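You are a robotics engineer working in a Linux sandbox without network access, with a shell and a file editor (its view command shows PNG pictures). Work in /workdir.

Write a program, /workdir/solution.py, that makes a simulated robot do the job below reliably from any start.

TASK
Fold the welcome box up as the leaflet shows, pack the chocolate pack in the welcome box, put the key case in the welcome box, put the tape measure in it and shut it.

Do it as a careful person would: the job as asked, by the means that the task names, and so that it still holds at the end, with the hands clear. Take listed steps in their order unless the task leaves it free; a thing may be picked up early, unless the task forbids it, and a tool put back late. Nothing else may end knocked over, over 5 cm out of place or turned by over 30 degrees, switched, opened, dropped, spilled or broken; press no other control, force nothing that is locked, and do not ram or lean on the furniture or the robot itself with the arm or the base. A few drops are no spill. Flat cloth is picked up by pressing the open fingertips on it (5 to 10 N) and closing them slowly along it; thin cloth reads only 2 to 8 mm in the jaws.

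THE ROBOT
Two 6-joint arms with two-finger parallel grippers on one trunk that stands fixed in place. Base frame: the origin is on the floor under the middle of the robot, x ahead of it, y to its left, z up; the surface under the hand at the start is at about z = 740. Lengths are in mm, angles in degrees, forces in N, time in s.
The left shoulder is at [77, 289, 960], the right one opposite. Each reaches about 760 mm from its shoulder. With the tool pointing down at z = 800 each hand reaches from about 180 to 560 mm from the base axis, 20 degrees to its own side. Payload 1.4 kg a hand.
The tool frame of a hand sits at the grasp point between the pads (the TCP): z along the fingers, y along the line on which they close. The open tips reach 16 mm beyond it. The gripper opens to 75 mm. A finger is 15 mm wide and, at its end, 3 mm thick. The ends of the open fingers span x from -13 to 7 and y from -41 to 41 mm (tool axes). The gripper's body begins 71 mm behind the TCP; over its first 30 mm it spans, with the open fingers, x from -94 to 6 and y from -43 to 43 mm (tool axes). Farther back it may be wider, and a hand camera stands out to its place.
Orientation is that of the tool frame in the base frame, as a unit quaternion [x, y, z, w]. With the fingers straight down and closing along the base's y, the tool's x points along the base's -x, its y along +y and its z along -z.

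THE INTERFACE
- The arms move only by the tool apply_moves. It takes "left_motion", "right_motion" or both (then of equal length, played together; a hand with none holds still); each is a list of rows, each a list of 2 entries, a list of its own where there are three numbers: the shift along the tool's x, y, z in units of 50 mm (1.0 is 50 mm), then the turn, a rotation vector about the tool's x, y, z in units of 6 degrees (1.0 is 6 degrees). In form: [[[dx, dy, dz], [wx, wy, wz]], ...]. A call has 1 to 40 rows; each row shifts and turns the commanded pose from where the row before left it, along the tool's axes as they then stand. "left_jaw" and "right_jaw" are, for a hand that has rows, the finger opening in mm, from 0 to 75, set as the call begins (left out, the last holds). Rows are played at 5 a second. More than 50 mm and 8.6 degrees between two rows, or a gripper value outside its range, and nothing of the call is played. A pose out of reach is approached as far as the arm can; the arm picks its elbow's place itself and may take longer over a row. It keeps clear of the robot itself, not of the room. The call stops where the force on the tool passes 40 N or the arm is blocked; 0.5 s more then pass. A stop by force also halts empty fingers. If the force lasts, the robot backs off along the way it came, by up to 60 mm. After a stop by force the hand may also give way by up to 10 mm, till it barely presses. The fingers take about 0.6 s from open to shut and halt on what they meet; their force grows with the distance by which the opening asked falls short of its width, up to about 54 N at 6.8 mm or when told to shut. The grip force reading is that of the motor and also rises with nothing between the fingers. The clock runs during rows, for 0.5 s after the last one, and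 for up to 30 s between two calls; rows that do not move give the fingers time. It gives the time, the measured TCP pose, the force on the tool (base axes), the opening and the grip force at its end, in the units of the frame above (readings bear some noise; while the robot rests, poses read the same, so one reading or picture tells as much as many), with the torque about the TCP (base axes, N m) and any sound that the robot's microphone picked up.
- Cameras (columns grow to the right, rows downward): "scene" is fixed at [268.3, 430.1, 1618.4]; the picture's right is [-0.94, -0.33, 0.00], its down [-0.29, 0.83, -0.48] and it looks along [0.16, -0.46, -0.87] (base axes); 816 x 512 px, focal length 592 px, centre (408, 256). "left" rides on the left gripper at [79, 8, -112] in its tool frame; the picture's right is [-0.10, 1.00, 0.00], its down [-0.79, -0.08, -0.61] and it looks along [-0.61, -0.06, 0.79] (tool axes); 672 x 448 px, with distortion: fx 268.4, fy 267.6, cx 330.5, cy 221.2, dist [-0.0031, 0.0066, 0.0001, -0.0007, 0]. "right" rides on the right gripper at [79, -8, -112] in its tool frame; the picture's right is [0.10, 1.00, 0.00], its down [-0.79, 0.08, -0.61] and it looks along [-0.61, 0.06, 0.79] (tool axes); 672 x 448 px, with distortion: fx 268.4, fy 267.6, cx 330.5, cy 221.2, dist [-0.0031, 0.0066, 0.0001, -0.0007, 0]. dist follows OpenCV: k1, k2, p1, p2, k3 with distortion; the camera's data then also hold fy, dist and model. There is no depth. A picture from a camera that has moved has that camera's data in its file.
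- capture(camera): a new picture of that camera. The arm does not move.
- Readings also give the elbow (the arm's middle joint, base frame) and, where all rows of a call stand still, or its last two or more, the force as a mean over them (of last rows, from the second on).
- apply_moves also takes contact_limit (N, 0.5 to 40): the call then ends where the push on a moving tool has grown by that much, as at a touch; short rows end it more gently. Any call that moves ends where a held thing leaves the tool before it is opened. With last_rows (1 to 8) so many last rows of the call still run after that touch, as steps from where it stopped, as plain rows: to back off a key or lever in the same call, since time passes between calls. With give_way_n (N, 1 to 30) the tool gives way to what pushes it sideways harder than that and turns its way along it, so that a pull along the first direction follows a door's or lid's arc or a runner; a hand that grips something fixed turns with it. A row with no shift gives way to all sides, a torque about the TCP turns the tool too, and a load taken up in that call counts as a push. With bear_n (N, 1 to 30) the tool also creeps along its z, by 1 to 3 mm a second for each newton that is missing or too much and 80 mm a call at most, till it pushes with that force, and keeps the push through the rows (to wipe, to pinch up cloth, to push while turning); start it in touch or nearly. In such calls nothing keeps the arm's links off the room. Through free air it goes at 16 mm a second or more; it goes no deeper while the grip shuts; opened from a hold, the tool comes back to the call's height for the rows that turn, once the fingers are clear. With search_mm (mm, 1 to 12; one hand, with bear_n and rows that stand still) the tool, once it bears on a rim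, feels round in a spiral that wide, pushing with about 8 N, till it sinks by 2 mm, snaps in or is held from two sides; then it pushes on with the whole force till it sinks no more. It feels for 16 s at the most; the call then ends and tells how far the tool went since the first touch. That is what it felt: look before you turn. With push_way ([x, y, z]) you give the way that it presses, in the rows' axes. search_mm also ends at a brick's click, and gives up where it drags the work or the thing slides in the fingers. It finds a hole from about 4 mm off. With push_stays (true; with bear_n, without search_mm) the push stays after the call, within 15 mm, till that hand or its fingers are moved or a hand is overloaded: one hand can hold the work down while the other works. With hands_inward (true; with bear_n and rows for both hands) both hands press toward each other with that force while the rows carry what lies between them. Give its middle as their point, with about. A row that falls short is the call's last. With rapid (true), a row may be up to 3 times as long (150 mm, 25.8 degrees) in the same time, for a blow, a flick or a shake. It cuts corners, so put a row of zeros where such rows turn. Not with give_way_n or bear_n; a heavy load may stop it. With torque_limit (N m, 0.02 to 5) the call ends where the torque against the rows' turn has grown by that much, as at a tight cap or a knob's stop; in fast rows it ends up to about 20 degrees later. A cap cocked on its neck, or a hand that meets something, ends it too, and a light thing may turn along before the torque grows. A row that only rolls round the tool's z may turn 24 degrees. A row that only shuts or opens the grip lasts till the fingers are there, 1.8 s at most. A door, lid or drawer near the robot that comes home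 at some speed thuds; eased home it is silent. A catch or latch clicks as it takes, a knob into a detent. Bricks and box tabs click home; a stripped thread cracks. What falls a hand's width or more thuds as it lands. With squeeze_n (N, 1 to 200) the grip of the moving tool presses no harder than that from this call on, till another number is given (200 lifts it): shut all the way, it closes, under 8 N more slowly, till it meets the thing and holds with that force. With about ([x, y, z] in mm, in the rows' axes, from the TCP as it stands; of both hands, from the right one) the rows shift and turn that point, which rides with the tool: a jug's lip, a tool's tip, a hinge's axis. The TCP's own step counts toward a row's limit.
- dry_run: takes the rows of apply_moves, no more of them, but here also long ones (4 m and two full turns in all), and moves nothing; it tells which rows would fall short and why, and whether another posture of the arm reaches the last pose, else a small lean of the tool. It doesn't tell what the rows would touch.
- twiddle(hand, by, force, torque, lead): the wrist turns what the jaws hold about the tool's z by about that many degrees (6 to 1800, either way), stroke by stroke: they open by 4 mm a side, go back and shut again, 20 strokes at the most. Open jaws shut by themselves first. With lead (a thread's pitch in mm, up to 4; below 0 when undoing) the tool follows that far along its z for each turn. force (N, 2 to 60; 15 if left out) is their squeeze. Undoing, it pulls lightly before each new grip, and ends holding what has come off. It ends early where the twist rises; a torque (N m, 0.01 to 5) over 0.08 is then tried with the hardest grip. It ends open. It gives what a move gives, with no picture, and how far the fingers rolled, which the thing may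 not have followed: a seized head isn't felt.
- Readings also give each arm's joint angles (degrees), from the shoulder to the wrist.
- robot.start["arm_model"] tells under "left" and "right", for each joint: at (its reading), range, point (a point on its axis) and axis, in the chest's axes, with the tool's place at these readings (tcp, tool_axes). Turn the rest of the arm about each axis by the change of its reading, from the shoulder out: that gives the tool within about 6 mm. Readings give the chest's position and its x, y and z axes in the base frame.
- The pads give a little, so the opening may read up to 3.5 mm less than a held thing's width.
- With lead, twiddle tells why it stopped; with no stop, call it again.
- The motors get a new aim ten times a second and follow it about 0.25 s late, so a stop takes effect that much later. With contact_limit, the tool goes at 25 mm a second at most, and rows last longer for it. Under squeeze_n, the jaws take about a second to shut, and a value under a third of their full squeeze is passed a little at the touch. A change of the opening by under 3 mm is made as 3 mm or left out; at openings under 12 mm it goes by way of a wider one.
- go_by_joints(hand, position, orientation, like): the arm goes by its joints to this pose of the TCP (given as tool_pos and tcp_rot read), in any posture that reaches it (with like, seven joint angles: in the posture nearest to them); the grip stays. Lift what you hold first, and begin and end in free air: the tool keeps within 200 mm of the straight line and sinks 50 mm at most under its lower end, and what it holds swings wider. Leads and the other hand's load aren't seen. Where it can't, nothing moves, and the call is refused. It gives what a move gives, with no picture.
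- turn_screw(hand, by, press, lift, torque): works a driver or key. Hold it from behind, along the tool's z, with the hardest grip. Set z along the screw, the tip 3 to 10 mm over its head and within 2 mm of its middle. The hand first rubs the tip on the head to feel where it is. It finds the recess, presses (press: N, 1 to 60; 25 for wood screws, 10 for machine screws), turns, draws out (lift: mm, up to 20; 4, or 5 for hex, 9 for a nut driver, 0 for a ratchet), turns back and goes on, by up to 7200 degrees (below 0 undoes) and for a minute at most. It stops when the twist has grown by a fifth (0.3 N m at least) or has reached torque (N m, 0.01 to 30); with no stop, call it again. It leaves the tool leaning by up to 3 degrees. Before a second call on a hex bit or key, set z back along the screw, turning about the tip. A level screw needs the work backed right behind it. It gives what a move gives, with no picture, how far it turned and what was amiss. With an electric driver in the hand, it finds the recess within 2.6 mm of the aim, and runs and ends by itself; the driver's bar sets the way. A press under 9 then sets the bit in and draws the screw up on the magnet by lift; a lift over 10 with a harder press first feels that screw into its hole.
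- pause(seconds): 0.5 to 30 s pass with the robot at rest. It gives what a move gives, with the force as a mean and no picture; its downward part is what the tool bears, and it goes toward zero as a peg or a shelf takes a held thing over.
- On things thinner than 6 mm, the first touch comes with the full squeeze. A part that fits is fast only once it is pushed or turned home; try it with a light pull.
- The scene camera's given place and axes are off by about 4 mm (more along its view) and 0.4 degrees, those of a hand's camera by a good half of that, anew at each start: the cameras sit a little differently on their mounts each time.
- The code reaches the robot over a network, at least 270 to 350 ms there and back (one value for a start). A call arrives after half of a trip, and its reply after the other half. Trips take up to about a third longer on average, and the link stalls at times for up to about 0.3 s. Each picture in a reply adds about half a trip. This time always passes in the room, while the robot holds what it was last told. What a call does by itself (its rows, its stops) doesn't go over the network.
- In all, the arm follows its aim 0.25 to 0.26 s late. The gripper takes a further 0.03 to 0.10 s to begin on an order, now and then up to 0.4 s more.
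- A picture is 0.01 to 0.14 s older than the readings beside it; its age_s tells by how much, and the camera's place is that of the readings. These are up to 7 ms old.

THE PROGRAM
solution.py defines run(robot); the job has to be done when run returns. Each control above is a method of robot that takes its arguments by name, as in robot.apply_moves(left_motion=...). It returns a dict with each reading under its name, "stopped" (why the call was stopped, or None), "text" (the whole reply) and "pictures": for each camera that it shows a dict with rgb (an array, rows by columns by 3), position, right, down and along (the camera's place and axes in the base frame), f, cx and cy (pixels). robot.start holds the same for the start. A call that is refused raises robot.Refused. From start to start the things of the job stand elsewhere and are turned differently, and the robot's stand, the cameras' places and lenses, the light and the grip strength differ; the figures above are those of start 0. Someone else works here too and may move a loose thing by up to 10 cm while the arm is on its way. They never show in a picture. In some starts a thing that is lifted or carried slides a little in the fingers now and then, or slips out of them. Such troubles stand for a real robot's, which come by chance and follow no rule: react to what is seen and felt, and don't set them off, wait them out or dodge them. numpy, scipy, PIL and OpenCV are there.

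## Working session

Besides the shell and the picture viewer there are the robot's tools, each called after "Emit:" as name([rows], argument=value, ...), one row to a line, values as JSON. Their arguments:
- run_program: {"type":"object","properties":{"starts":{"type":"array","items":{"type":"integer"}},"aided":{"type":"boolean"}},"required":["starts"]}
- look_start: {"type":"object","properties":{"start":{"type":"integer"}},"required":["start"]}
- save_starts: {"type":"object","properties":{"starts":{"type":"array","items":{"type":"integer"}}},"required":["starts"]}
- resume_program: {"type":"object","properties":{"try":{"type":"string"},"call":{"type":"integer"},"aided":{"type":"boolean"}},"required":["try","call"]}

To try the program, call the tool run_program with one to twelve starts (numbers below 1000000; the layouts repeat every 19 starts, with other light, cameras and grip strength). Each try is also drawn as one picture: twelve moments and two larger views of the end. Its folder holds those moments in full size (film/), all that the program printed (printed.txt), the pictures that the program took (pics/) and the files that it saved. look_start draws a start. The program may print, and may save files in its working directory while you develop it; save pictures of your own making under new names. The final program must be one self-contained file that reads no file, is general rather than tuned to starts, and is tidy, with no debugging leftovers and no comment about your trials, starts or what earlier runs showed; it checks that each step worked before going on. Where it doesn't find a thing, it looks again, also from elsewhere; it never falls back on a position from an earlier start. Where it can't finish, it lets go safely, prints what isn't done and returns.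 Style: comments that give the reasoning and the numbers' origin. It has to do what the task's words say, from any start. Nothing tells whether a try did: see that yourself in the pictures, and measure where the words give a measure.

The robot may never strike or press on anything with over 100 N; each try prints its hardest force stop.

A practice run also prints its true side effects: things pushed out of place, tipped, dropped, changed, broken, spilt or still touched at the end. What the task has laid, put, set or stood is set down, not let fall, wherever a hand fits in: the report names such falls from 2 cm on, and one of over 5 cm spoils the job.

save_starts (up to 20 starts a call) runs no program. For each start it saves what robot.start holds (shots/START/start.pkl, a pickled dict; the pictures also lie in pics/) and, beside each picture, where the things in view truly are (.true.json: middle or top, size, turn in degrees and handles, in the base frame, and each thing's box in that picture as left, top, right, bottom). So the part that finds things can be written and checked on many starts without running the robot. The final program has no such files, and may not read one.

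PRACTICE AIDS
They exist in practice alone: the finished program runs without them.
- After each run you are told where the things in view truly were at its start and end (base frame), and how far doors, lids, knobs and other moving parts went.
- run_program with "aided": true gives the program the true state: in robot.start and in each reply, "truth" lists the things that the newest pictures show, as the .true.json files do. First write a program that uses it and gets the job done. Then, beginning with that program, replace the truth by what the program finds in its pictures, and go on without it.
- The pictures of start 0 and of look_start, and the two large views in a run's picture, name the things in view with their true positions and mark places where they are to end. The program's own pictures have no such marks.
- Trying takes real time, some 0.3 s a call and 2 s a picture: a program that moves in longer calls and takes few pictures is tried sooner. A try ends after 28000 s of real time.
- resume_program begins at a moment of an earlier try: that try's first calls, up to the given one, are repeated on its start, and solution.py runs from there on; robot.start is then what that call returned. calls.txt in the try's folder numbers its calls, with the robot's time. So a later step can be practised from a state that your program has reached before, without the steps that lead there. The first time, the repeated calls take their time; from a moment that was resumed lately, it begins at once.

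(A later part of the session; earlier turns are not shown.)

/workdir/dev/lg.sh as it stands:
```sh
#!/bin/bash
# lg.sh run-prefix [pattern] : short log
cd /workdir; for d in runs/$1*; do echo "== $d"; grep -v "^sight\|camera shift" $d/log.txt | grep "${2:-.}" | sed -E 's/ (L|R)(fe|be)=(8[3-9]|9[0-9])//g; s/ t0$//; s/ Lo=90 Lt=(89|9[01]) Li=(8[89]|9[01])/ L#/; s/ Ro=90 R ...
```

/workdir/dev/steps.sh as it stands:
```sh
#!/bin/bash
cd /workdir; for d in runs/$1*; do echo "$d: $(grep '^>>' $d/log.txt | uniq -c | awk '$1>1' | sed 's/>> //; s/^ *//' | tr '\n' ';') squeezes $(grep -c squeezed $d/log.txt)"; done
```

Emit:
run_program(starts=[22,23,34,19,20,25,26,30], aided=true)

```text
start 22: the program ran to its end; ended at 1038 s after 456 calls; force stops 1, the hardest at 40 N; side effects: none; picture: runs/098_start22/film.png
truly, at the start (base frame, mm): welcome box middle [471.0, -100.0, 741.0], turned -112.0 degrees; chocolate pack middle [559.0, -461.0, 748.0], turned 159.0 degrees; welcome box inside top [475.0, -101.0, 743.0], turned -112.0 degrees; key case middle [399.0, 314.0, 748.0], turned -151.0 degrees; tape measure middle [472.0, 198.0, 748.0], turned -135.0 degrees; welcome box left front ear middle [434.0, 52.0, 741.0], turned to -0.0 degrees (shut 90.0, open 0.0); welcome box right front ear middle [338.0, -182.0, 741.0], turned to -0.0 degrees (shut 90.0, open 0.0); welcome box front wall middle [385.0, -64.0, 741.0], turned to 0.0 degrees (shut 90.0, open 0.0); welcome box right outer wall middle [418.0, -227.0, 741.0], turned to -0.0 degrees (shut 90.0, open 0.0); welcome box right wall top middle [404.0, -262.0, 741.0], turned to -0.0 degrees (shut 90.0, open 0.0); welcome box right inner wall middle [390.0, -297.0, 741.0],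 turned to -0.0 degrees (shut 90.0, open 0.0); welcome box left outer wall middle [524.0, 28.0, 741.0], turned to -0.0 degrees (shut 90.0, open 0.0); welcome box left wall top middle [538.0, 63.0, 741.0], turned to -0.0 degrees (shut 90.0, open 0.0); welcome box left inner wall middle [552.0, 97.0, 741.0], turned to 0.0 degrees (shut 90.0, open 0.0); welcome box right back ear middle [508.0, -252.0, 741.0], turned to -0.0 degrees (shut 90.0, open 0.0); welcome box back wall middle [558.0, -136.0, 741.0], turned to -0.0 degrees (shut 90.0, open 0.0)
truly, at the end (base frame, mm): welcome box middle [386.0, 5.0, 741.0], turned -90.0 degrees; welcome box left wall top middle [386.0, 105.0, 811.0], turned to 89.8 degrees (shut 90.0, open 0.0); welcome box right wall top middle [386.0, -95.0, 810.0], turned to 91.2 degrees (shut 90.0, open 0.0); welcome box left outer wall middle [386.0, 109.0, 776.0], turned to 89.6 degrees (shut 90.0, open 0.0); welcome box right outer wall middle [386.0, -98.0, 776.0], turned to 89.6 degrees (shut 90.0, open 0.0); welcome box right lid wing middle [387.0, -85.0, 783.0], turned to 94.4 degrees (shut 90.0, open 0.0); welcome box left inner wall middle [386.0, 102.0, 777.0], turned to 89.6 degrees (shut 90.0, open 0.0); welcome box right inner wall middle [386.0, -91.0, 776.0], turned to 88.2 degrees (shut 90.0, open 0.0); welcome box lid middle [386.0, 5.0, 808.0], turned to 91.5 degrees (shut 90.0, open 0.0); welcome box front wall middle [327.0, 5.0, 776.0], turned to 89.4 degrees (shut 90.0, open 0.0); welcome box tuck flap middle [330.0, 5.0, 775.0], turned to 88.1 degrees (shut 90.0, open 0.0); welcome box back wall middle [444.0, 5.0, 776.0], turned to 90.8 degrees (shut 90.0, open 0.0)
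truly, parts that move: welcome box left front ear turns from 90 (shut) to 0 (open) degrees: -0 at the start, -22.5 to 151 on the way, 89.5 at the end; welcome box right front ear turns from 90 (shut) to 0 (open) degrees: -0 at the start, -22.5 to 153.7 on the way, 89.5 at the end; welcome box front wall turns from 90 (shut) to 0 (open) degrees: 0 at the start, 0 to 144.6 on the way, 89.4 at the end; welcome box right outer wall turns from 90 (shut) to 0 (open) degrees: -0 at the start, -0.1 to 90.4 on the way, 89.6 at the end; welcome box right wall top turns from 90 (shut) to 0 (open) degrees: -0 at the start, -0 to 99.7 on the way, 91.2 at the end; welcome box right inner wall turns from 90 (shut) to 0 (open) degrees: -0 at the start, -7.4 to 99.3 on the way, 88.2 at the end; welcome box left outer wall turns from 90 (shut) to 0 (open) degrees: -0 at the start, -0 to 90.4 on the way, 89.6 at the end; welcome box left wall top turns from 90 (shut) to 0 (open) degrees: -0 at the start, -0 to 98.4 on the way, 89.8 at the end

start 23: the program ran to its end; ended at 1008 s after 455 calls; force stops 1, the hardest at 40 N; side effects: none; picture: runs/098_start23/film.png
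truly, at the start (base frame, mm): welcome box middle [330.0, 34.0, 741.0], turned -86.0 degrees; chocolate pack middle [320.0, -344.0, 748.0], turned 159.0 degrees; welcome box inside top [334.0, 35.0, 743.0], turned -86.0 degrees; key case middle [581.0, 428.0, 748.0], turned -20.0 degrees; tape measure middle [587.0, 266.0, 748.0], turned -149.0 degrees; welcome box left inner wall middle [315.0, 247.0, 741.0], turned to 0.0 degrees (shut 90.0, open 0.0); welcome box left wall top middle [317.0, 210.0, 741.0], turned to 0.0 degrees (shut 90.0, open 0.0); welcome box left outer wall middle [320.0, 172.0, 741.0], turned to -0.0 degrees (shut 90.0, open 0.0); welcome box left back ear middle [413.0, 167.0, 741.0], turned to 0.0 degrees (shut 90.0, open 0.0); welcome box right front ear middle [247.0, -98.0, 741.0], turned to -0.0 degrees (shut 90.0, open 0.0); welcome box right outer wall middle [340.0, -103.0, 741.0], turned to -0.0 degrees (shut 90.0, open 0.0); welcome box left lid wing middle [507.0, 165.0, 741.0], turned to 0.0 degrees (shut 90.0, open 0.0); welcome box right wall top middle [343.0, -141.0, 741.0], turned to 0.0 degrees (shut 90.0, open 0.0); welcome box left front ear middle [229.0, 154.0, 741.0], turned to -0.0 degrees (shut 90.0, open 0.0); welcome box front wall middle [237.0, 28.0, 741.0], turned to -0.0 degrees (shut 90.0, open 0.0); welcome box right inner wall middle [345.0, -178.0, 741.0], turned to 0.0 degrees (shut 90.0, open 0.0)
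truly, at the end (base frame, mm): welcome box middle [384.0, 5.0, 741.0], turned -92.0 degrees; welcome box right wall top middle [381.0, -95.0, 810.0], turned to 91.4 degrees (shut 90.0, open 0.0); welcome box left wall top middle [387.0, 105.0, 811.0], turned to 89.4 degrees (shut 90.0, open 0.0); welcome box right outer wall middle [381.0, -98.0, 776.0], turned to 89.6 degrees (shut 90.0, open 0.0); welcome box right lid wing middle [383.0, -85.0, 782.0], turned to 93.5 degrees (shut 90.0, open 0.0); welcome box left outer wall middle [387.0, 109.0, 776.0], turned to 89.6 degrees (shut 90.0, open 0.0); welcome box right inner wall middle [381.0, -91.0, 776.0], turned to 88.0 degrees (shut 90.0, open 0.0); welcome box left inner wall middle [387.0, 102.0, 777.0], turned to 90.0 degrees (shut 90.0, open 0.0); welcome box lid middle [384.0, 5.0, 808.0], turned to 91.5 degrees (shut 90.0, open 0.0); welcome box front wall middle [325.0, 7.0, 776.0], turned to 89.4 degrees (shut 90.0, open 0.0); welcome box back wall middle [442.0, 4.0, 776.0], turned to 90.8 degrees (shut 90.0, open 0.0)
truly, parts that move: welcome box left inner wall turns from 90 (shut) to 0 (open) degrees: 0 at the start, -7.3 to 109.8 on the way, 90 at the end; welcome box left wall top turns from 90 (shut) to 0 (open) degrees: 0 at the start, -0.3 to 97.7 on the way, 89.4 at the end; welcome box left outer wall turns from 90 (shut) to 0 (open) degrees: -0 at the start, -0 to 90.4 on the way, 89.6 at the end; welcome box left back ear turns from 90 (shut) to 0 (open) degrees: 0 at the start, -27.3 to 148.6 on the way, 89.5 at the end; welcome box right front ear turns from 90 (shut) to 0 (open) degrees: -0 at the start, -14 to 154.8 on the way, 89.5 at the end; welcome box right outer wall turns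 from 90 (shut) to 0 (open) degrees: -0 at the start, -0 to 90.4 on the way, 89.6 at the end; welcome box left lid wing turns from 90 (shut) to 0 (open) degrees: 0 at the start, 0 to 159 on the way, 93.7 at the end; welcome box right wall top turns from 90 (shut) to 0 (open) degrees: 0 at the start, 0 to 99.5 on the way, 91.4 at the end

start 34: the program ran to its end; ended at 1019 s after 468 calls; force stops 1, the hardest at 40 N; side effects: none; picture: runs/098_start34/film.png
truly, at the start (base frame, mm): welcome box middle [391.0, -114.0, 741.0], turned -115.0 degrees; chocolate pack middle [373.0, -454.0, 748.0], turned -47.0 degrees; welcome box inside top [394.0, -116.0, 743.0], turned -115.0 degrees; key case middle [467.0, 248.0, 748.0], turned -39.0 degrees; tape measure middle [526.0, 130.0, 748.0], turned 97.0 degrees; welcome box right outer wall middle [333.0, -240.0, 741.0], turned to -0.0 degrees (shut 90.0, open 0.0); welcome box right wall top middle [318.0, -274.0, 741.0], turned to 0.0 degrees (shut 90.0, open 0.0); welcome box right inner wall middle [302.0, -308.0, 741.0], turned to 0.0 degrees (shut 90.0, open 0.0); welcome box right front ear middle [254.0, -191.0, 741.0], turned to -0.0 degrees (shut 90.0, open 0.0); welcome box right back ear middle [422.0, -267.0, 741.0], turned to 0.0 degrees (shut 90.0, open 0.0); welcome box left front ear middle [359.0, 39.0, 741.0], turned to -0.0 degrees (shut 90.0, open 0.0); welcome box front wall middle [306.0, -76.0, 741.0], turned to 0.0 degrees (shut 90.0, open 0.0); welcome box back wall middle [476.0, -153.0, 741.0], turned to -0.0 degrees (shut 90.0, open 0.0); welcome box right lid wing middle [511.0, -298.0, 741.0], turned to 0.0 degrees (shut 90.0, open 0.0); welcome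 box left outer wall middle [448.0, 11.0, 741.0], turned to -0.0 degrees (shut 90.0, open 0.0); welcome box left wall top middle [464.0, 46.0, 741.0], turned to 0.0 degrees (shut 90.0, open 0.0)
truly, at the end (base frame, mm): welcome box middle [398.0, 3.0, 741.0], turned -91.0 degrees; welcome box right wall top middle [396.0, -97.0, 810.0], turned to 91.0 degrees (shut 90.0, open 0.0); welcome box left wall top middle [399.0, 103.0, 811.0], turned to 87.6 degrees (shut 90.0, open 0.0); welcome box right outer wall middle [396.0, -101.0, 776.0], turned to 89.6 degrees (shut 90.0, open 0.0); welcome box left outer wall middle [399.0, 106.0, 776.0], turned to 89.6 degrees (shut 90.0, open 0.0); welcome box right lid wing middle [398.0, -88.0, 782.0], turned to 93.0 degrees (shut 90.0, open 0.0); welcome box right inner wall middle [396.0, -94.0, 776.0], turned to 88.5 degrees (shut 90.0, open 0.0); welcome box left inner wall middle [399.0, 99.0, 777.0], turned to 91.8 degrees (shut 90.0, open 0.0); welcome box lid middle [398.0, 3.0, 808.0], turned to 91.5 degrees (shut 90.0, open 0.0); welcome box front wall middle [338.0, 4.0, 776.0], turned to 89.4 degrees (shut 90.0, open 0.0); welcome box tuck flap middle [341.0, 4.0, 775.0], turned to 88.1 degrees (shut 90.0, open 0.0); welcome box back wall middle [456.0, 2.0, 776.0], turned to 90.8 degrees (shut 90.0, open 0.0)
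truly, parts that move: welcome box right outer wall turns from 90 (shut) to 0 (open) degrees: -0 at the start, -0 to 90.4 on the way, 89.6 at the end; welcome box right wall top turns from 90 (shut) to 0 (open) degrees: 0 at the start, 0 to 99.5 on the way, 91 at the end; welcome box right inner wall turns from 90 (shut) to 0 (open) degrees: 0 at the start, -6.4 to 99.6 on the way, 88.5 at the end; welcome box right front ear turns from 90 (shut) to 0 (open) degrees: -0 at the start, -22.1 to 156.1 on the way, 89.5 at the end; welcome box right back ear turns from 90 (shut) to 0 (open) degrees: 0 at the start, -23.8 to 145.5 on the way, 89.5 at the end; welcome box left front ear turns from 90 (shut) to 0 (open) degrees: -0 at the start, -22.1 to 147.5 on the way, 89.5 at the end; welcome box front wall turns from 90 (shut) to 0 (open) degrees: 0 at the start, 0 to 144.5 on the way, 89.4 at the end; welcome box back wall turns from 90 (shut) to 0 (open) degrees: -0 at the start, -0 to 145.1 on the way, 90.8 at the end

start 19: the program ran to its end; ended at 1269 s after 598 calls; force stops 0; side effects: none; picture: runs/098_start19/film.png
truly, at the start (base frame, mm): welcome box middle [377.0, -37.0, 741.0], turned -113.0 degrees; chocolate pack middle [398.0, -338.0, 748.0], turned -22.0 degrees; welcome box inside top [381.0, -38.0, 743.0], turned -113.0 degrees; key case middle [340.0, 260.0, 748.0], turned -136.0 degrees; tape measure middle [578.0, 116.0, 748.0], turned 88.0 degrees; welcome box left front ear middle [341.0, 116.0, 741.0], turned to -0.0 degrees (shut 90.0, open 0.0); welcome box right outer wall middle [324.0, -164.0, 741.0], turned to -0.0 degrees (shut 90.0, open 0.0); welcome box right wall top middle [309.0, -199.0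, 741.0], turned to 0.0 degrees (shut 90.0, open 0.0); welcome box left outer wall middle [431.0, 90.0, 741.0], turned to -0.0 degrees (shut 90.0, open 0.0); welcome box right front ear middle [243.0, -117.0, 741.0], turned to -0.0 degrees (shut 90.0, open 0.0); welcome box left wall top middle [445.0, 125.0, 741.0], turned to 0.0 degrees (shut 90.0, open 0.0); welcome box front wall middle [291.0, 0.0, 741.0], turned to 0.0 degrees (shut 90.0, open 0.0); welcome box right inner wall middle [294.0, -233.0, 741.0], turned to 0.0 degrees (shut 90.0, open 0.0); welcome box left inner wall middle [460.0, 160.0, 741.0], turned to 0.0 degrees (shut 90.0, open 0.0); welcome box right back ear middle [413.0, -189.0, 741.0], turned to 0.0 degrees (shut 90.0, open 0.0); welcome box back wall middle [464.0, -73.0, 741.0], turned to -0.0 degrees (shut 90.0, open 0.0)
truly, at the end (base frame, mm): welcome box middle [404.0, 3.0, 741.0], turned -91.0 degrees; welcome box right wall top middle [402.0, -97.0, 811.0], turned to 89.1 degrees (shut 90.0, open 0.0); welcome box left wall top middle [406.0, 103.0, 810.0], turned to 90.6 degrees (shut 90.0, open 0.0); welcome box right outer wall middle [401.0, -101.0, 776.0], turned to 89.6 degrees (shut 90.0, open 0.0); welcome box left outer wall middle [406.0, 106.0, 776.0], turned to 89.6 degrees (shut 90.0, open 0.0); welcome box right lid wing middle [403.0, -87.0, 783.0], turned to 94.8 degrees (shut 90.0, open 0.0); welcome box right inner wall middle [402.0, -94.0, 777.0], turned to 90.3 degrees (shut 90.0, open 0.0); welcome box left inner wall middle [406.0, 99.0, 776.0], turned to 88.8 degrees (shut 90.0, open 0.0); welcome box lid middle [405.0, 3.0, 808.0], turned to 91.5 degrees (shut 90.0, open 0.0); welcome box front wall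 middle [345.0, 4.0, 776.0], turned to 89.4 degrees (shut 90.0, open 0.0); welcome box tuck flap middle [348.0, 4.0, 775.0], turned to 88.1 degrees (shut 90.0, open 0.0); welcome box back wall middle [462.0, 1.0, 776.0], turned to 90.8 degrees (shut 90.0, open 0.0)
truly, parts that move: welcome box left front ear turns from 90 (shut) to 0 (open) degrees: -0 at the start, -13.4 to 150.3 on the way, 89.5 at the end; welcome box right outer wall turns from 90 (shut) to 0 (open) degrees: -0 at the start, -0 to 90.4 on the way, 89.6 at the end; welcome box right wall top turns from 90 (shut) to 0 (open) degrees: 0 at the start, 0 to 99.6 on the way, 89.1 at the end; welcome box left outer wall turns from 90 (shut) to 0 (open) degrees: -0 at the start, -0 to 90.4 on the way, 89.6 at the end; welcome box right front ear turns from 90 (shut) to 0 (open) degrees: -0 at the start, -13.4 to 152.6 on the way, 89.5 at the end; welcome box left wall top turns from 90 (shut) to 0 (open) degrees: 0 at the start, 0 to 95.4 on the way, 90.6 at the end; welcome box front wall turns from 90 (shut) to 0 (open) degrees: 0 at the start, 0 to 141.4 on the way, 89.4 at the end; welcome box right inner wall turns from 90 (shut) to 0 (open) degrees: 0 at the start, -8.1 to 107.4 on the way, 90.3 at the end
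moving the chocolate pack aside: stopped in row 1 (right hand): the held thing left the tool; the commanded pose is now the measured one; looking again
packing the chocolate pack: stopped in row 8 (right hand): the held thing left the tool; the commanded pose is now the measured one; looking again
packing the chocolate pack: stopped in row 13 (right hand): the held thing left the tool; the commanded pose is now the measured one; looking again
packing the key case: stopped in row 1 (left hand): the held thing left the tool; the commanded pose is now the measured one; looking again
packing the tape measure: stopped in row 28 (left hand): the held thing left the tool; the commanded pose is now the measured one; looking again

start 20: the program ran to its end; ended at 1003 s after 458 calls; force stops 0; side effects: none; picture: runs/098_start20/film.png
truly, at the start (base frame, mm): welcome box middle [394.0, -95.0, 741.0], turned -72.0 degrees; chocolate pack middle [463.0, -464.0, 748.0], turned -21.0 degrees; welcome box inside top [398.0, -94.0, 743.0], turned -72.0 degrees; key case middle [566.0, 205.0, 748.0], turned 32.0 degrees; tape measure middle [651.0, 312.0, 748.0], turned -134.0 degrees; welcome box front wall middle [306.0, -125.0, 741.0], turned to 0.0 degrees (shut 90.0, open 0.0); welcome box right front ear middle [347.0, -244.0, 741.0], turned to -0.0 degrees (shut 90.0, open 0.0); welcome box right outer wall middle [438.0, -226.0, 741.0], turned to -0.0 degrees (shut 90.0, open 0.0); welcome box right wall top middle [450.0, -262.0, 741.0], turned to 0.0 degrees (shut 90.0, open 0.0); welcome box back wall middle [483.0, -66.0, 741.0], turned to -0.0 degrees (shut 90.0, open 0.0); welcome box right back ear middle [521.0, -186.0, 741.0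], turned to 0.0 degrees (shut 90.0, open 0.0); welcome box right inner wall middle [461.0, -298.0, 741.0], turned to 0.0 degrees (shut 90.0, open 0.0); welcome box left front ear middle [267.0, -5.0, 741.0], turned to -0.0 degrees (shut 90.0, open 0.0); welcome box left outer wall middle [350.0, 36.0, 741.0], turned to -0.0 degrees (shut 90.0, open 0.0); welcome box left back ear middle [442.0, 54.0, 741.0], turned to 0.0 degrees (shut 90.0, open 0.0); welcome box left wall top middle [338.0, 71.0, 741.0], turned to 0.0 degrees (shut 90.0, open 0.0)
truly, at the end (base frame, mm): welcome box middle [401.0, 10.0, 741.0], turned -91.0 degrees; welcome box right wall top middle [400.0, -90.0, 810.0], turned to 90.9 degrees (shut 90.0, open 0.0); welcome box left wall top middle [402.0, 110.0, 810.0], turned to 90.5 degrees (shut 90.0, open 0.0); welcome box right outer wall middle [400.0, -94.0, 776.0], turned to 89.6 degrees (shut 90.0, open 0.0); welcome box left outer wall middle [402.0, 113.0, 776.0], turned to 89.6 degrees (shut 90.0, open 0.0); welcome box right lid wing middle [402.0, -80.0, 783.0], turned to 94.2 degrees (shut 90.0, open 0.0); welcome box right inner wall middle [400.0, -87.0, 776.0], turned to 88.5 degrees (shut 90.0, open 0.0); welcome box left inner wall middle [402.0, 106.0, 776.0], turned to 88.9 degrees (shut 90.0, open 0.0); welcome box lid middle [402.0, 10.0, 808.0], turned to 91.5 degrees (shut 90.0, open 0.0); welcome box front wall middle [342.0, 10.0, 776.0], turned to 89.4 degrees (shut 90.0, open 0.0); welcome box tuck flap middle [345.0, 10.0, 775.0], turned to 88.1 degrees (shut 90.0, open 0.0); welcome box back wall middle [460.0, 9.0, 776.0], turned to 90.8 degrees (shut 90.0, open 0.0)
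truly, parts that move: welcome box front wall turns from 90 (shut) to 0 (open) degrees: 0 at the start, 0 to 143.9 on the way, 89.4 at the end; welcome box right front ear turns from 90 (shut) to 0 (open) degrees: -0 at the start, -20.5 to 151.1 on the way, 89.5 at the end; welcome box right outer wall turns from 90 (shut) to 0 (open) degrees: -0 at the start, -0 to 90.4 on the way, 89.6 at the end; welcome box right wall top turns from 90 (shut) to 0 (open) degrees: 0 at the start, 0 to 99.7 on the way, 90.9 at the end; welcome box back wall turns from 90 (shut) to 0 (open) degrees: -0 at the start, -0 to 145.4 on the way, 90.8 at the end; welcome box right back ear turns from 90 (shut) to 0 (open) degrees: 0 at the start, -24.6 to 149.9 on the way, 89.5 at the end; welcome box right inner wall turns from 90 (shut) to 0 (open) degrees: 0 at the start, -6.9 to 99.5 on the way, 88.5 at the end; welcome box left front ear turns from 90 (shut) to 0 (open) degrees: -0 at the start, -20.5 to 152 on the way, 89.5 at the end
packing the tape measure: stopped in row 30 (left hand): the held thing left the tool; the commanded pose is now the measured one; looking again

start 25: the program ran to its end; ended at 1030 s after 473 calls; force stops 0; side effects: none; picture: runs/098_start25/film.png
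truly, at the start (base frame, mm): welcome box middle [368.0, -5.0, 741.0], turned -96.0 degrees; chocolate pack middle [411.0, -416.0, 748.0], turned -123.0 degrees; welcome box inside top [372.0, -6.0, 743.0], turned -96.0 degrees; key case middle [436.0, 300.0, 748.0], turned 118.0 degrees; tape measure middle [299.0, 187.0, 748.0], turned -18.0 degrees; welcome box right outer wall middle [353.0, -142.0, 741.0], turned to -0.0 degrees (shut 90.0, open 0.0); welcome box right front ear middle [263.0, -121.0, 741.0], turned to -0.0 degrees (shut 90.0, open 0.0); welcome box right wall top middle [349.0, -180.0, 741.0], turned to 0.0 degrees (shut 90.0, open 0.0); welcome box right inner wall middle [345.0, -217.0, 741.0], turned to 0.0 degrees (shut 90.0, open 0.0); welcome box front wall middle [276.0, 5.0, 741.0], turned to 0.0 degrees (shut 90.0, open 0.0); welcome box right back ear middle [446.0, -141.0, 741.0], turned to 0.0 degrees (shut 90.0, open 0.0); welcome box left front ear middle [290.0, 130.0, 741.0], turned to -0.0 degrees (shut 90.0, open 0.0); welcome box back wall middle [461.0, -15.0, 741.0], turned to -0.0 degrees (shut 90.0, open 0.0); welcome box left outer wall middle [383.0, 132.0, 741.0], turned to -0.0 degrees (shut 90.0, open 0.0); welcome box left wall top middle [387.0, 170.0, 741.0], turned to 0.0 degrees (shut 90.0, open 0.0); welcome box right lid wing middle [540.0, -142.0, 741.0], turned to 0.0 degrees (shut 90.0, open 0.0)
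truly, at the end (base frame, mm): welcome box middle [408.0, -1.0, 741.0], turned -93.0 degrees; welcome box right wall top middle [402.0, -101.0, 810.0], turned to 91.0 degrees (shut 90.0, open 0.0); welcome box left wall top middle [414.0, 99.0, 811.0], turned to 90.0 degrees (shut 90.0, open 0.0); welcome box right outer wall middle [402.0, -104.0, 776.0], turned to 89.6 degrees (shut 90.0, open 0.0); welcome box left outer wall middle [414.0, 102.0, 776.0], turned to 89.6 degrees (shut 90.0, open 0.0); welcome box right lid wing middle [404.0, -91.0, 783.0], turned to 94.6 degrees (shut 90.0, open 0.0); welcome box right inner wall middle [402.0, -97.0, 776.0], turned to 88.5 degrees (shut 90.0, open 0.0); welcome box left inner wall middle [413.0, 95.0, 777.0], turned to 89.4 degrees (shut 90.0, open 0.0); welcome box lid middle [408.0, -1.0, 808.0], turned to 91.5 degrees (shut 90.0, open 0.0); welcome box front wall middle [349.0, 2.0, 776.0], turned to 89.4 degrees (shut 90.0, open 0.0); welcome box tuck flap middle [352.0, 2.0, 775.0], turned to 88.1 degrees (shut 90.0, open 0.0); welcome box back wall middle [466.0, -4.0, 776.0], turned to 90.8 degrees (shut 90.0, open 0.0)
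truly, parts that move: welcome box right outer wall turns from 90 (shut) to 0 (open) degrees: -0 at the start, -0 to 90.4 on the way, 89.6 at the end; welcome box right front ear turns from 90 (shut) to 0 (open) degrees: -0 at the start, -25 to 154.2 on the way, 89.5 at the end; welcome box right wall top turns from 90 (shut) to 0 (open) degrees: 0 at the start, 0 to 99.6 on the way, 91 at the end; welcome box right inner wall turns from 90 (shut) to 0 (open) degrees: 0 at the start, -6.2 to 106.2 on the way, 88.5 at the end; welcome box front wall turns from 90 (shut) to 0 (open) degrees: 0 at the start, 0 to 145.5 on the way, 89.4 at the end; welcome box right back ear turns from 90 (shut) to 0 (open) degrees: 0 at the start, -26.2 to 145.3 on the way, 89.5 at the end; welcome box left front ear turns from 90 (shut) to 0 (open) degrees: -0 at the start, -25 to 150 on the way, 89.5 at the end; welcome box back wall turns from 90 (shut) to 0 (open) degrees: -0 at the start, -0 to 145.9 on the way, 90.8 at the end

start 26: the program ran to its end; ended at 1040 s after 460 calls; force stops 0; side effects: none; picture: runs/098_start26/film.png
truly, at the start (base frame, mm): welcome box middle [355.0, -33.0, 741.0], turned -95.0 degrees; chocolate pack middle [352.0, -375.0, 748.0], turned -70.0 degrees; welcome box inside top [359.0, -33.0, 743.0], turned -95.0 degrees; key case middle [415.0, 371.0, 748.0], turned -99.0 degrees; tape measure middle [477.0, 241.0, 748.0], turned -164.0 degrees; welcome box left front ear middle [275.0, 101.0, 741.0], turned to -0.0 degrees (shut 90.0, open 0.0); welcome box left outer wall middle [367.0, 104.0, 741.0], turned to -0.0 degrees (shut 90.0, open 0.0); welcome box left wall top middle [371.0, 142.0, 741.0], turned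 to 0.0 degrees (shut 90.0, open 0.0); welcome box right outer wall middle [342.0, -170.0, 741.0], turned to -0.0 degrees (shut 90.0, open 0.0); welcome box left inner wall middle [374.0, 179.0, 741.0], turned to 0.0 degrees (shut 90.0, open 0.0); welcome box right front ear middle [251.0, -150.0, 741.0], turned to -0.0 degrees (shut 90.0, open 0.0); welcome box front wall middle [262.0, -24.0, 741.0], turned to 0.0 degrees (shut 90.0, open 0.0); welcome box right wall top middle [338.0, -208.0, 741.0], turned to 0.0 degrees (shut 90.0, open 0.0); welcome box right back ear middle [435.0, -167.0, 741.0], turned to 0.0 degrees (shut 90.0, open 0.0); welcome box back wall middle [448.0, -42.0, 741.0], turned to -0.0 degrees (shut 90.0, open 0.0); welcome box right inner wall middle [335.0, -245.0, 741.0], turned to 0.0 degrees (shut 90.0, open 0.0)
truly, at the end (base frame, mm): welcome box middle [408.0, 1.0, 741.0], turned -91.0 degrees; welcome box left wall top middle [410.0, 102.0, 811.0], turned to 86.6 degrees (shut 90.0, open 0.0); welcome box right wall top middle [406.0, -99.0, 810.0], turned to 91.8 degrees (shut 90.0, open 0.0); welcome box left outer wall middle [410.0, 105.0, 776.0], turned to 89.6 degrees (shut 90.0, open 0.0); welcome box right outer wall middle [405.0, -102.0, 776.0], turned to 89.6 degrees (shut 90.0, open 0.0); welcome box left inner wall middle [410.0, 98.0, 777.0], turned to 92.8 degrees (shut 90.0, open 0.0); welcome box right lid wing middle [407.0, -89.0, 783.0], turned to 94.6 degrees (shut 90.0, open 0.0); welcome box right inner wall middle [406.0, -95.0, 776.0], turned to 87.7 degrees (shut 90.0, open 0.0); welcome box lid middle [408.0, 1.0, 808.0], turned to 91.5 degrees (shut 90.0, open 0.0); welcome box front wall middle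 [348.0, 3.0, 776.0], turned to 89.4 degrees (shut 90.0, open 0.0); welcome box tuck flap middle [351.0, 3.0, 775.0], turned to 88.1 degrees (shut 90.0, open 0.0); welcome box back wall middle [466.0, 0.0, 776.0], turned to 90.8 degrees (shut 90.0, open 0.0)
truly, parts that move: welcome box left front ear turns from 90 (shut) to 0 (open) degrees: -0 at the start, -22.7 to 145.2 on the way, 89.5 at the end; welcome box left outer wall turns from 90 (shut) to 0 (open) degrees: -0 at the start, -0 to 90.4 on the way, 89.6 at the end; welcome box left wall top turns from 90 (shut) to 0 (open) degrees: 0 at the start, 0 to 97 on the way, 86.6 at the end; welcome box right outer wall turns from 90 (shut) to 0 (open) degrees: -0 at the start, -0 to 90.4 on the way, 89.6 at the end; welcome box left inner wall turns from 90 (shut) to 0 (open) degrees: 0 at the start, -5.8 to 111.7 on the way, 92.8 at the end; welcome box right front ear turns from 90 (shut) to 0 (open) degrees: -0 at the start, -22.7 to 154.7 on the way, 89.5 at the end; welcome box front wall turns from 90 (shut) to 0 (open) degrees: 0 at the start, 0 to 144.7 on the way, 89.4 at the end; welcome box right wall top turns from 90 (shut) to 0 (open) degrees: 0 at the start, 0 to 99.5 on the way, 91.8 at the end

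start 30: the program ran to its end; ended at 978 s after 440 calls; force stops 0; side effects: none; picture: runs/098_start30/film.png
truly, at the start (base frame, mm): welcome box middle [361.0, 5.0, 741.0], turned -75.0 degrees; chocolate pack middle [364.0, -328.0, 748.0], turned -135.0 degrees; welcome box inside top [365.0, 6.0, 743.0], turned -75.0 degrees; key case middle [660.0, 268.0, 748.0], turned 85.0 degrees; tape measure middle [501.0, 394.0, 748.0], turned -122.0 degrees; welcome box right front ear middle [306.0, -141.0, 741.0], turned to -0.0 degrees (shut 90.0, open 0.0); welcome box left inner wall middle [304.0, 210.0, 741.0], turned to 0.0 degrees (shut 90.0, open 0.0); welcome box left wall top middle [314.0, 175.0, 741.0], turned to 0.0 degrees (shut 90.0, open 0.0); welcome box left outer wall middle [324.0, 138.0, 741.0], turned to -0.0 degrees (shut 90.0, open 0.0); welcome box right outer wall middle [398.0, -128.0, 741.0], turned to -0.0 degrees (shut 90.0, open 0.0); welcome box front wall middle [271.0, -20.0, 741.0], turned to 0.0 degrees (shut 90.0, open 0.0); welcome box left back ear middle [416.0, 151.0, 741.0], turned to 0.0 degrees (shut 90.0, open 0.0); welcome box right wall top middle [408.0, -164.0, 741.0], turned to 0.0 degrees (shut 90.0, open 0.0); welcome box right inner wall middle [418.0, -200.0, 741.0], turned to 0.0 degrees (shut 90.0, open 0.0); welcome box left front ear middle [239.0, 102.0, 741.0], turned to -0.0 degrees (shut 90.0, open 0.0); welcome box right back ear middle [483.0, -92.0, 741.0], turned to 0.0 degrees (shut 90.0, open 0.0)
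truly, at the end (base frame, mm): welcome box middle [403.0, 1.0, 741.0], turned -93.0 degrees; welcome box right wall top middle [398.0, -99.0, 810.0], turned to 91.1 degrees (shut 90.0, open 0.0); welcome box left wall top middle [408.0, 101.0, 810.0], turned to 90.5 degrees (shut 90.0, open 0.0); welcome box right outer wall middle [398.0, -102.0, 776.0], turned to 89.6 degrees (shut 90.0, open 0.0); welcome box right lid wing middle [400.0, -89.0, 783.0], turned to 94.6 degrees (shut 90.0, open 0.0); welcome box right inner wall middle [398.0, -95.0, 776.0], turned to 88.3 degrees (shut 90.0, open 0.0); welcome box left outer wall middle [408.0, 105.0, 776.0], turned to 89.6 degrees (shut 90.0, open 0.0); welcome box left inner wall middle [407.0, 97.0, 776.0], turned to 88.9 degrees (shut 90.0, open 0.0); welcome box lid middle [403.0, 1.0, 808.0], turned to 91.5 degrees (shut 90.0, open 0.0); welcome box front wall middle [344.0, 4.0, 776.0], turned to 89.4 degrees (shut 90.0, open 0.0); welcome box tuck flap middle [347.0, 4.0, 775.0], turned to 88.1 degrees (shut 90.0, open 0.0); welcome box back wall middle [461.0, -2.0, 776.0], turned to 90.8 degrees (shut 90.0, open 0.0)
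truly, parts that move: welcome box right front ear turns from 90 (shut) to 0 (open) degrees: -0 at the start, -23.5 to 149.3 on the way, 89.5 at the end; welcome box left inner wall turns from 90 (shut) to 0 (open) degrees: 0 at the start, -7.4 to 109.8 on the way, 88.9 at the end; welcome box left wall top turns from 90 (shut) to 0 (open) degrees: 0 at the start, 0 to 97.5 on the way, 90.5 at the end; welcome box left outer wall turns from 90 (shut) to 0 (open) degrees: -0 at the start, -0 to 90.4 on the way, 89.6 at the end; welcome box right outer wall turns from 90 (shut) to 0 (open) degrees: -0 at the start, -0 to 90.4 on the way, 89.6 at the end; welcome box front wall turns from 90 (shut) to 0 (open) degrees: 0 at the start, 0 to 145 on the way, 89.4 at the end; welcome box left back ear turns from 90 (shut) to 0 (open) degrees: 0 at the start, -25.6 to 147.1 on the way, 89.5 at the end; welcome box right wall top turns from 90 (shut) to 0 (open) degrees: 0 at the start, 0 to 99.7 on the way, 91.1 at the end
```

```bash
cd /workdir; dev/steps.sh 098; dev/lg.sh 098 "squeezed\|nudged\|^open\|^62 l\| down L\|^end\|GAVE\|SNAG" 150
```

```text
runs/098_start19: 2 moving the chocolate pack aside;2 setting the box straight;3 packing the chocolate pack;2 packing the key case;2 packing the tape measure; squeezes 2
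runs/098_start20: 2 setting the box straight;2 packing the tape measure; squeezes 2
runs/098_start22: 2 setting the box straight; squeezes 2
runs/098_start23: 2 setting the box straight; squeezes 2
runs/098_start25: 2 setting the box straight; squeezes 2
runs/098_start26: 2 setting the box straight; squeezes 2
runs/098_start30: 2 setting the box straight; squeezes 2
runs/098_start34: 2 setting the box straight; squeezes 2
== runs/098_start19
SNAG stopped in row 1 (right hand): the held thing left the tool
#91 down L (-211,334,1) d(-1,-1,-1) F(0.1,0.0,0.2) |  box 377,-37 y-23
#111 down L (5,355,3) d(-2,0,0) F(0.1,-0.0,-0.3) |  box 377,-37 y-23
#299 squeezed 14 9.4 6 L (31,95,16) d(-3,-4,-2) F(1.0,1.1,-9.6) H(1,-1,13) | F=88 B=88 Lo=90 Lt=80 Li=100 box 416,3 y-4
#364 squeezed 14 8.6 53 R (33,-97,19) d(-1,2,1) F(2.4,-0.3,-11.5) H(2,-1,10) | F=89 L# Ro=90 Rt=81 Ri=100 box 423,7 y-2
SNAG stopped in row 8 (right hand): the held thing left the tool
SNAG stopped in row 13 (right hand): the held thing left the tool
SNAG stopped in row 1 (left hand): the held thing left the tool
#479 down L (3,2,24) d(-1,2,4) F(0.1,-0.2,-0.9) | F=89 B=89 L# R# box 423,7 y-2
SNAG stopped in row 28 (left hand): the held thing left the tool
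#521 down L (2,1,37) d(-2,1,-0) F(-0.2,0.1,0.2) | F=89 B=89 lid=-19 L# Ro=90 Rt=89 box 423,7 y-2
62 l=68 t=117 r=36 off=3 | rear d=50 off=1 | tilt 21  F(3.5,-0.7,-2.3) R(-2.0,-0.1,-0.1) box (1,1,-1)
open l=77 t=101 r=30 off=14 | rear d=41 off=-1 | tilt 19  F(-0.4,-1.2,-5.1) R(0.4,0.3,-0.4) box (-9,5,-0)
open l=82 t=97 r=11 off=31 | rear d=39 off=0 | tilt 5  F(-1.1,-0.4,-2.3) R(0.4,0.2,-0.4) box (-9,5,-0)
#590 down L (-56,11,78) d(-8,11,-3) F(0.8,-1.8,-4.9) | F=89 B=91 lid=91 tuck=88 L# Lw=94 Ro=90 Rt=89 Rw=95 box 404,3 y-1
end F=89 B=91 lid=92 tuck=88 L# R# Rw=95 box 404,3 y-1 t0 t 1269.3
== runs/098_start20
#54 down L (262,465,3) d(-3,-1,0) F(0.3,0.1,-0.5) |  box 394,-95 y18
#239 squeezed 14 9.3 6 L (30,99,17) d(-4,0,-1) F(1.6,0.5,-9.4) H(3,2,10) | F=88 B=88 Lo=90 Lt=81 Li=100 box 404,7 y-1
#303 squeezed 14 9.6 3 R (32,-100,17) d(-2,-1,-1) F(-0.0,-0.7,-7.5) H(1,0,12) | F=89 L# Ro=90 Rt=82 Ri=98 box 407,8 y0
#348 down L (2,3,20) d(-2,3,-1) F(0.2,-0.3,0.4) | F=89 B=89 L# Ro=90 Ri=88 box 407,8 y0
SNAG stopped in row 30 (left hand): the held thing left the tool
#390 down L (3,0,36) d(-1,0,-1) F(0.3,-0.1,-0.2) | F=89 B=89 lid=-19 L# R# box 407,8 y0
62 l=68 t=115 r=35 off=0 | rear d=51 off=2 | tilt 22  F(4.1,-1.7,-4.8) R(-1.5,-0.1,0.1) box (-1,1,-2)
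open l=79 t=100 r=27 off=12 | rear d=43 off=0 | tilt 19  F(-1.4,0.6,-2.2) R(0.2,0.1,-0.4) box (-13,4,0)
open l=82 t=97 r=11 off=25 | rear d=45 off=1 | tilt 5  F(-1.4,-0.4,-1.9) R(0.2,0.1,-0.4) box (-13,4,0)
#450 down L (-55,11,78) d(-7,11,-3) F(0.8,-2.2,-5.9) | F=89 B=91 lid=91 tuck=88 L# Lw=95 Rt=91 Rw=94 box 401,10 y-1
end F=89 lid=92 tuck=88 L# Lw=95 R# Rw=94 box 401,10 y-1 t0 t 1003.0
== runs/098_start22
#52 down L (-250,414,1) d(-3,-1,-1) F(0.3,-0.0,0.8) |  box 471,-100 y-22
#68 down L (-124,375,0) d(-1,-1,-2) F(-0.2,0.0,0.8) |  box 471,-100 y-22
#251 squeezed 14 8.7 52 L (32,99,18) d(-2,0,-0) F(0.3,0.5,-7.7) H(0,0,10) | F=86 B=86 Lo=90 Lt=88 Li=93 Rbe=82 box 397,1 y-1
#315 squeezed 14 9.5 5 R (31,-100,17) d(-3,-1,-1) F(-0.2,-0.6,-6.8) H(1,0,11) | F=89 L# Ro=90 Rt=81 Ri=99 box 402,2 y1
#360 down L (2,1,22) d(-2,1,1) F(0.1,0.1,-0.5) | F=89 B=89 L# R# box 402,2 y1
#385 down L (2,1,35) d(-2,1,-2) F(-0.1,0.3,0.2) | F=89 B=89 lid=-19 L# R# box 402,2 y1
62 l=68 t=112 r=34 off=3 | rear d=46 off=1 | tilt 22  F(3.4,-0.2,-3.7) R(-1.7,0.2,-0.3) box (3,1,-2)
open l=74 t=102 r=34 off=10 | rear d=45 off=-1 | tilt 20  F(-0.5,-0.8,-5.5) R(0.3,0.2,-0.3) box (-13,5,-1)
open l=77 t=101 r=21 off=23 | rear d=47 off=-1 | tilt 6  F(-2.1,1.6,0.9) R(0.3,0.3,-0.4) box (-13,5,-1)
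#448 down L (-52,7,78) d(-4,7,-3) F(0.5,-0.9,-4.7) | F=89 B=91 lid=91 tuck=88 L# Lw=95 Rt=91 Rw=94 box 386,5 y0
end L# Lw=95 R# Rw=94 box 386,5 y0 t0 t 1038.1
== runs/098_start23
#54 down L (186,315,3) d(-3,0,-0) F(0.4,-0.1,-0.5) |  box 330,34 y4
#251 squeezed 14 10.0 4 L (34,101,21) d(0,2,3) F(-0.5,0.4,-7.2) H(0,1,12) | F=85 B=85 Lo=90 Lt=69 Li=110 box 396,1 y-1
#254 nudged 8.4 53 L (35,101,21) d(1,2,3) F(0.3,0.1,-9.0) H(1,1,12) | F=85 B=85 Lo=90 Lt=73 Li=107 box 398,1 y-1
#320 squeezed 14 9.2 7 R (32,-101,17) d(-2,-2,-1) F(-1.5,-1.0,-5.4) H(1,0,11) | F=89 L# Ro=90 Rt=80 Ri=100 box 402,2 y0
#367 down L (1,2,22) d(-3,2,-1) F(0.1,0.1,0.4) | F=89 B=89 lid=-19 Lt=90 Li=90 Ro=90 Rt=92 box 402,1 y0
#387 down L (2,2,35) d(-2,2,-1) F(-0.0,0.1,0.6) | F=89 B=89 lid=-19 Lt=90 Li=90 Ro=90 Rt=92 box 402,1 y0
62 l=63 t=120 r=42 off=4 | rear d=50 off=0 | tilt 22  F(2.2,-0.5,-4.3) R(-0.9,0.3,-0.1) box (0,1,-1)
open l=69 t=107 r=41 off=7 | rear d=49 off=-3 | tilt 21  F(-2.8,1.9,-1.2) R(-0.5,0.4,-0.2) box (-14,4,-1)
open l=70 t=104 r=31 off=19 | rear d=51 off=-2 | tilt 8  F(-2.5,1.7,0.0) R(-0.2,-0.0,0.2) box (-14,4,-1)
#447 down L (-48,4,78) d(0,3,-3) F(-0.3,0.9,-2.9) | F=89 B=91 lid=91 tuck=88 Lt=89 Lw=94 Ro=90 Rt=91 Rw=94 box 384,5 y-2
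end F=89 lid=92 L# Lw=94 R# Rw=94 box 384,5 y-2 t0 t 1008.2
== runs/098_start25
#72 down L (-105,313,3) d(-2,0,1) F(0.4,0.0,-1.7) |  box 368,-5 y-6
#89 down L (24,386,1) d(-2,-1,-1) F(-0.1,0.2,0.6) |  box 368,-5 y-6
#271 squeezed 14 9.6 4 L (31,99,17) d(-3,0,-1) F(0.8,0.4,-8.4) H(2,1,10) | F=88 B=88 Lo=90 Lt=83 Li=97 box 404,0 y-3
#337 squeezed 14 9.2 6 R (33,-100,19) d(-1,-1,1) F(0.3,-0.5,-8.2) H(1,0,10) | F=89 L# Ro=90 Rt=80 Ri=100 box 409,1 y-2
#382 down L (2,3,19) d(-2,3,-2) F(0.0,-0.1,0.4) | F=89 B=89 L# Ro=90 Ri=88 box 409,1 y-2
#402 down L (2,1,36) d(-2,1,-0) F(0.0,0.1,0.1) | F=89 B=89 lid=-19 Lt=90 Li=89 R# box 409,1 y-2
62 l=70 t=116 r=35 off=4 | rear d=49 off=1 | tilt 22  F(-2.4,2.7,2.0) R(0.2,-0.0,-0.1) box (3,1,-3)
open l=84 t=96 r=22 off=21 | rear d=34 off=0 | tilt 19  F(-4.3,4.0,5.1) R(0.0,0.0,-0.2) box (-4,3,-2)
open l=85 t=95 r=9 off=33 | rear d=37 off=0 | tilt 5  F(-2.4,1.4,2.0) R(0.2,0.1,-0.4) box (-4,3,-2)
#463 down L (-53,13,78) d(-5,12,-4) F(0.4,-2.2,-5.5) | F=89 B=91 lid=92 tuck=88 Lo=90 Lt=90 Lw=94 Rt=91 Ri=88 Rw=95 box 408,-1 y-3
end lid=92 L# Lw=94 R# Rw=95 box 408,-1 y-3 t0 t 1029.5
== runs/098_start26
#52 down L (19,417,3) d(-2,0,1) F(0.1,0.1,-1.0) |  box 355,-33 y-5
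#81 down L (127,338,1) d(-2,-1,-1) F(0.1,0.1,0.3) |  box 355,-33 y-5
#265 squeezed 14 8.5 55 L (32,97,20) d(-2,-2,2) F(0.8,0.7,-8.5) H(2,1,11) | F=86 B=84 Lo=90 Lt=68 Li=112 box 417,-3 y-1
#268 nudged 9.6 7 L (35,95,19) d(1,-4,1) F(0.8,1.1,-10.2) H(2,1,12) | F=87 B=87 Lo=90 Lt=86 Li=95 box 420,-6 y-1
#330 squeezed 14 9.6 4 R (29,-99,16) d(-5,0,-2) F(0.1,-1.1,-7.8) H(2,-1,11) | F=89 Lo=90 Lt=87 Li=93 Ro=90 Rt=82 Ri=99 box 422,-4 y2
#372 down L (3,3,19) d(-1,3,-1) F(0.0,-0.3,0.3) | F=89 B=89 Lo=90 Lt=87 Li=93 Ro=90 Rt=92 Ri=88 box 422,-4 y2
#392 down L (3,2,35) d(-1,2,-1) F(0.0,-0.2,0.7) | F=89 B=89 lid=-19 Lo=90 Lt=87 Li=93 Ro=90 Rt=92 Ri=88 box 422,-4 y2
62 l=66 t=116 r=37 off=2 | rear d=50 off=1 | tilt 21  F(4.0,-1.6,-4.8) R(-1.8,-0.7,0.5) box (0,0,-1)
open l=70 t=107 r=39 off=6 | rear d=49 off=-1 | tilt 21  F(-1.5,-0.2,-4.3) R(0.2,0.0,-0.3) box (-13,4,-0)
open l=74 t=102 r=23 off=20 | rear d=50 off=-1 | tilt 6  F(-1.2,-1.2,-4.9) R(0.2,0.0,-0.3) box (-13,4,-0)
#452 down L (-50,7,78) d(-2,7,-3) F(0.2,-0.9,-4.9) | F=89 B=91 lid=91 tuck=88 Lo=90 Lt=87 Li=93 Lw=92 Rt=92 Rw=95 box 408,1 y-1
end F=89 lid=92 tuck=88 Lo=90 Lt=87 Li=93 Lw=92 Ro=90 Rt=92 Ri=88 box 408,1 y-1 t0 t 1040.0
== runs/098_start30
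#241 squeezed 14 9.3 8 L (31,97,17) d(-3,-2,-1) F(0.5,1.1,-8.4) H(1,0,10) | F=88 B=88 Lo=90 Lt=81 Li=100 box 409,-4 y-1
#306 squeezed 14 9.5 2 R (32,-100,18) d(-2,-1,0) F(-0.8,-0.7,-6.1) H(2,0,12) | F=89 L# Ro=90 Rt=83 Ri=97 box 412,-3 y0
#354 down L (3,0,20) d(-1,0,-1) F(-0.1,0.2,0.5) | F=89 B=89 L# R# box 412,-3 y0
#372 down L (3,0,35) d(-1,0,-1) F(-0.1,0.2,0.7) | F=89 B=89 lid=-19 L# R# box 412,-3 y0
62 l=66 t=120 r=37 off=4 | rear d=50 off=1 | tilt 21  F(4.2,-2.9,-6.1) R(-0.6,0.4,-0.7) box (0,0,-0)
open l=71 t=106 r=37 off=7 | rear d=48 off=-1 | tilt 20  F(-0.8,-0.7,-4.8) R(-0.0,0.2,-0.3) box (-13,3,-0)
open l=75 t=102 r=22 off=21 | rear d=49 off=-1 | tilt 6  F(-1.5,-0.0,-2.6) R(-0.1,0.2,-0.4) box (-13,3,-0)
#432 down L (-51,6,77) d(-2,6,-4) F(0.0,-0.1,-3.6) | F=89 B=91 lid=91 tuck=88 L# Lw=93 Rt=91 Rw=95 box 403,1 y-3
end L# Lw=93 R# Rw=95 box 403,1 y-3 t0 t 978.2
== runs/098_start34
#52 down L (-76,464,0) d(-2,-1,-2) F(-0.0,-0.1,0.5) |  box 391,-114 y-25
#70 down L (-195,432,2) d(-3,-2,0) F(0.4,0.2,-0.6) |  box 390,-115 y-24
#253 squeezed 14 8.4 50 L (31,97,18) d(-3,-2,0) F(1.4,0.5,-9.5) H(1,1,13) | F=86 B=85 Lo=90 Lt=71 Li=110 box 410,0 y-4
#256 nudged 9.5 6 L (33,94,17) d(-1,-5,-1) F(0.2,1.3,-8.7) H(0,-1,14) | F=88 B=88 Lo=90 Lt=86 Li=95 box 413,-3 y-4
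#321 squeezed 14 9.5 6 R (32,-97,19) d(-2,2,1) F(0.2,-1.1,-7.8) H(2,-1,12) | F=89 Lo=90 Lt=88 Li=92 Ro=90 Rt=83 Ri=98 box 418,3 y-2
#373 down L (3,1,19) d(-1,1,-1) F(0.2,-0.1,0.3) | F=89 B=89 Lo=90 Lt=88 Li=92 R# box 418,3 y-2
#391 down L (2,0,36) d(-2,0,-0) F(0.2,0.1,-0.0) | F=89 B=89 lid=-19 Lo=90 Lt=88 Li=92 R# box 418,3 y-2
62 l=70 t=114 r=33 off=1 | rear d=50 off=3 | tilt 22  F(2.5,1.3,-0.4) R(-2.5,-0.2,0.0) box (0,0,-2)
open l=76 t=101 r=30 off=9 | rear d=46 off=1 | tilt 19  F(-1.0,-0.4,-3.2) R(-0.1,-0.2,0.1) box (-14,4,-1)
open l=80 t=99 r=14 off=24 | rear d=46 off=1 | tilt 5  F(-1.5,0.9,-0.1) R(-0.2,-0.1,-0.0) box (-14,4,-1)
#460 down L (-55,9,78) d(-7,8,-3) F(0.8,-0.3,-3.1) | F=89 B=91 lid=91 tuck=88 Lo=90 Lt=88 Li=92 Lw=95 Rt=91 Rw=93 box 397,4 y-1
end Lo=90 Lt=88 Li=92 Lw=95 R# Rw=93 box 398,3 y-1 t0 t 1019.1
```

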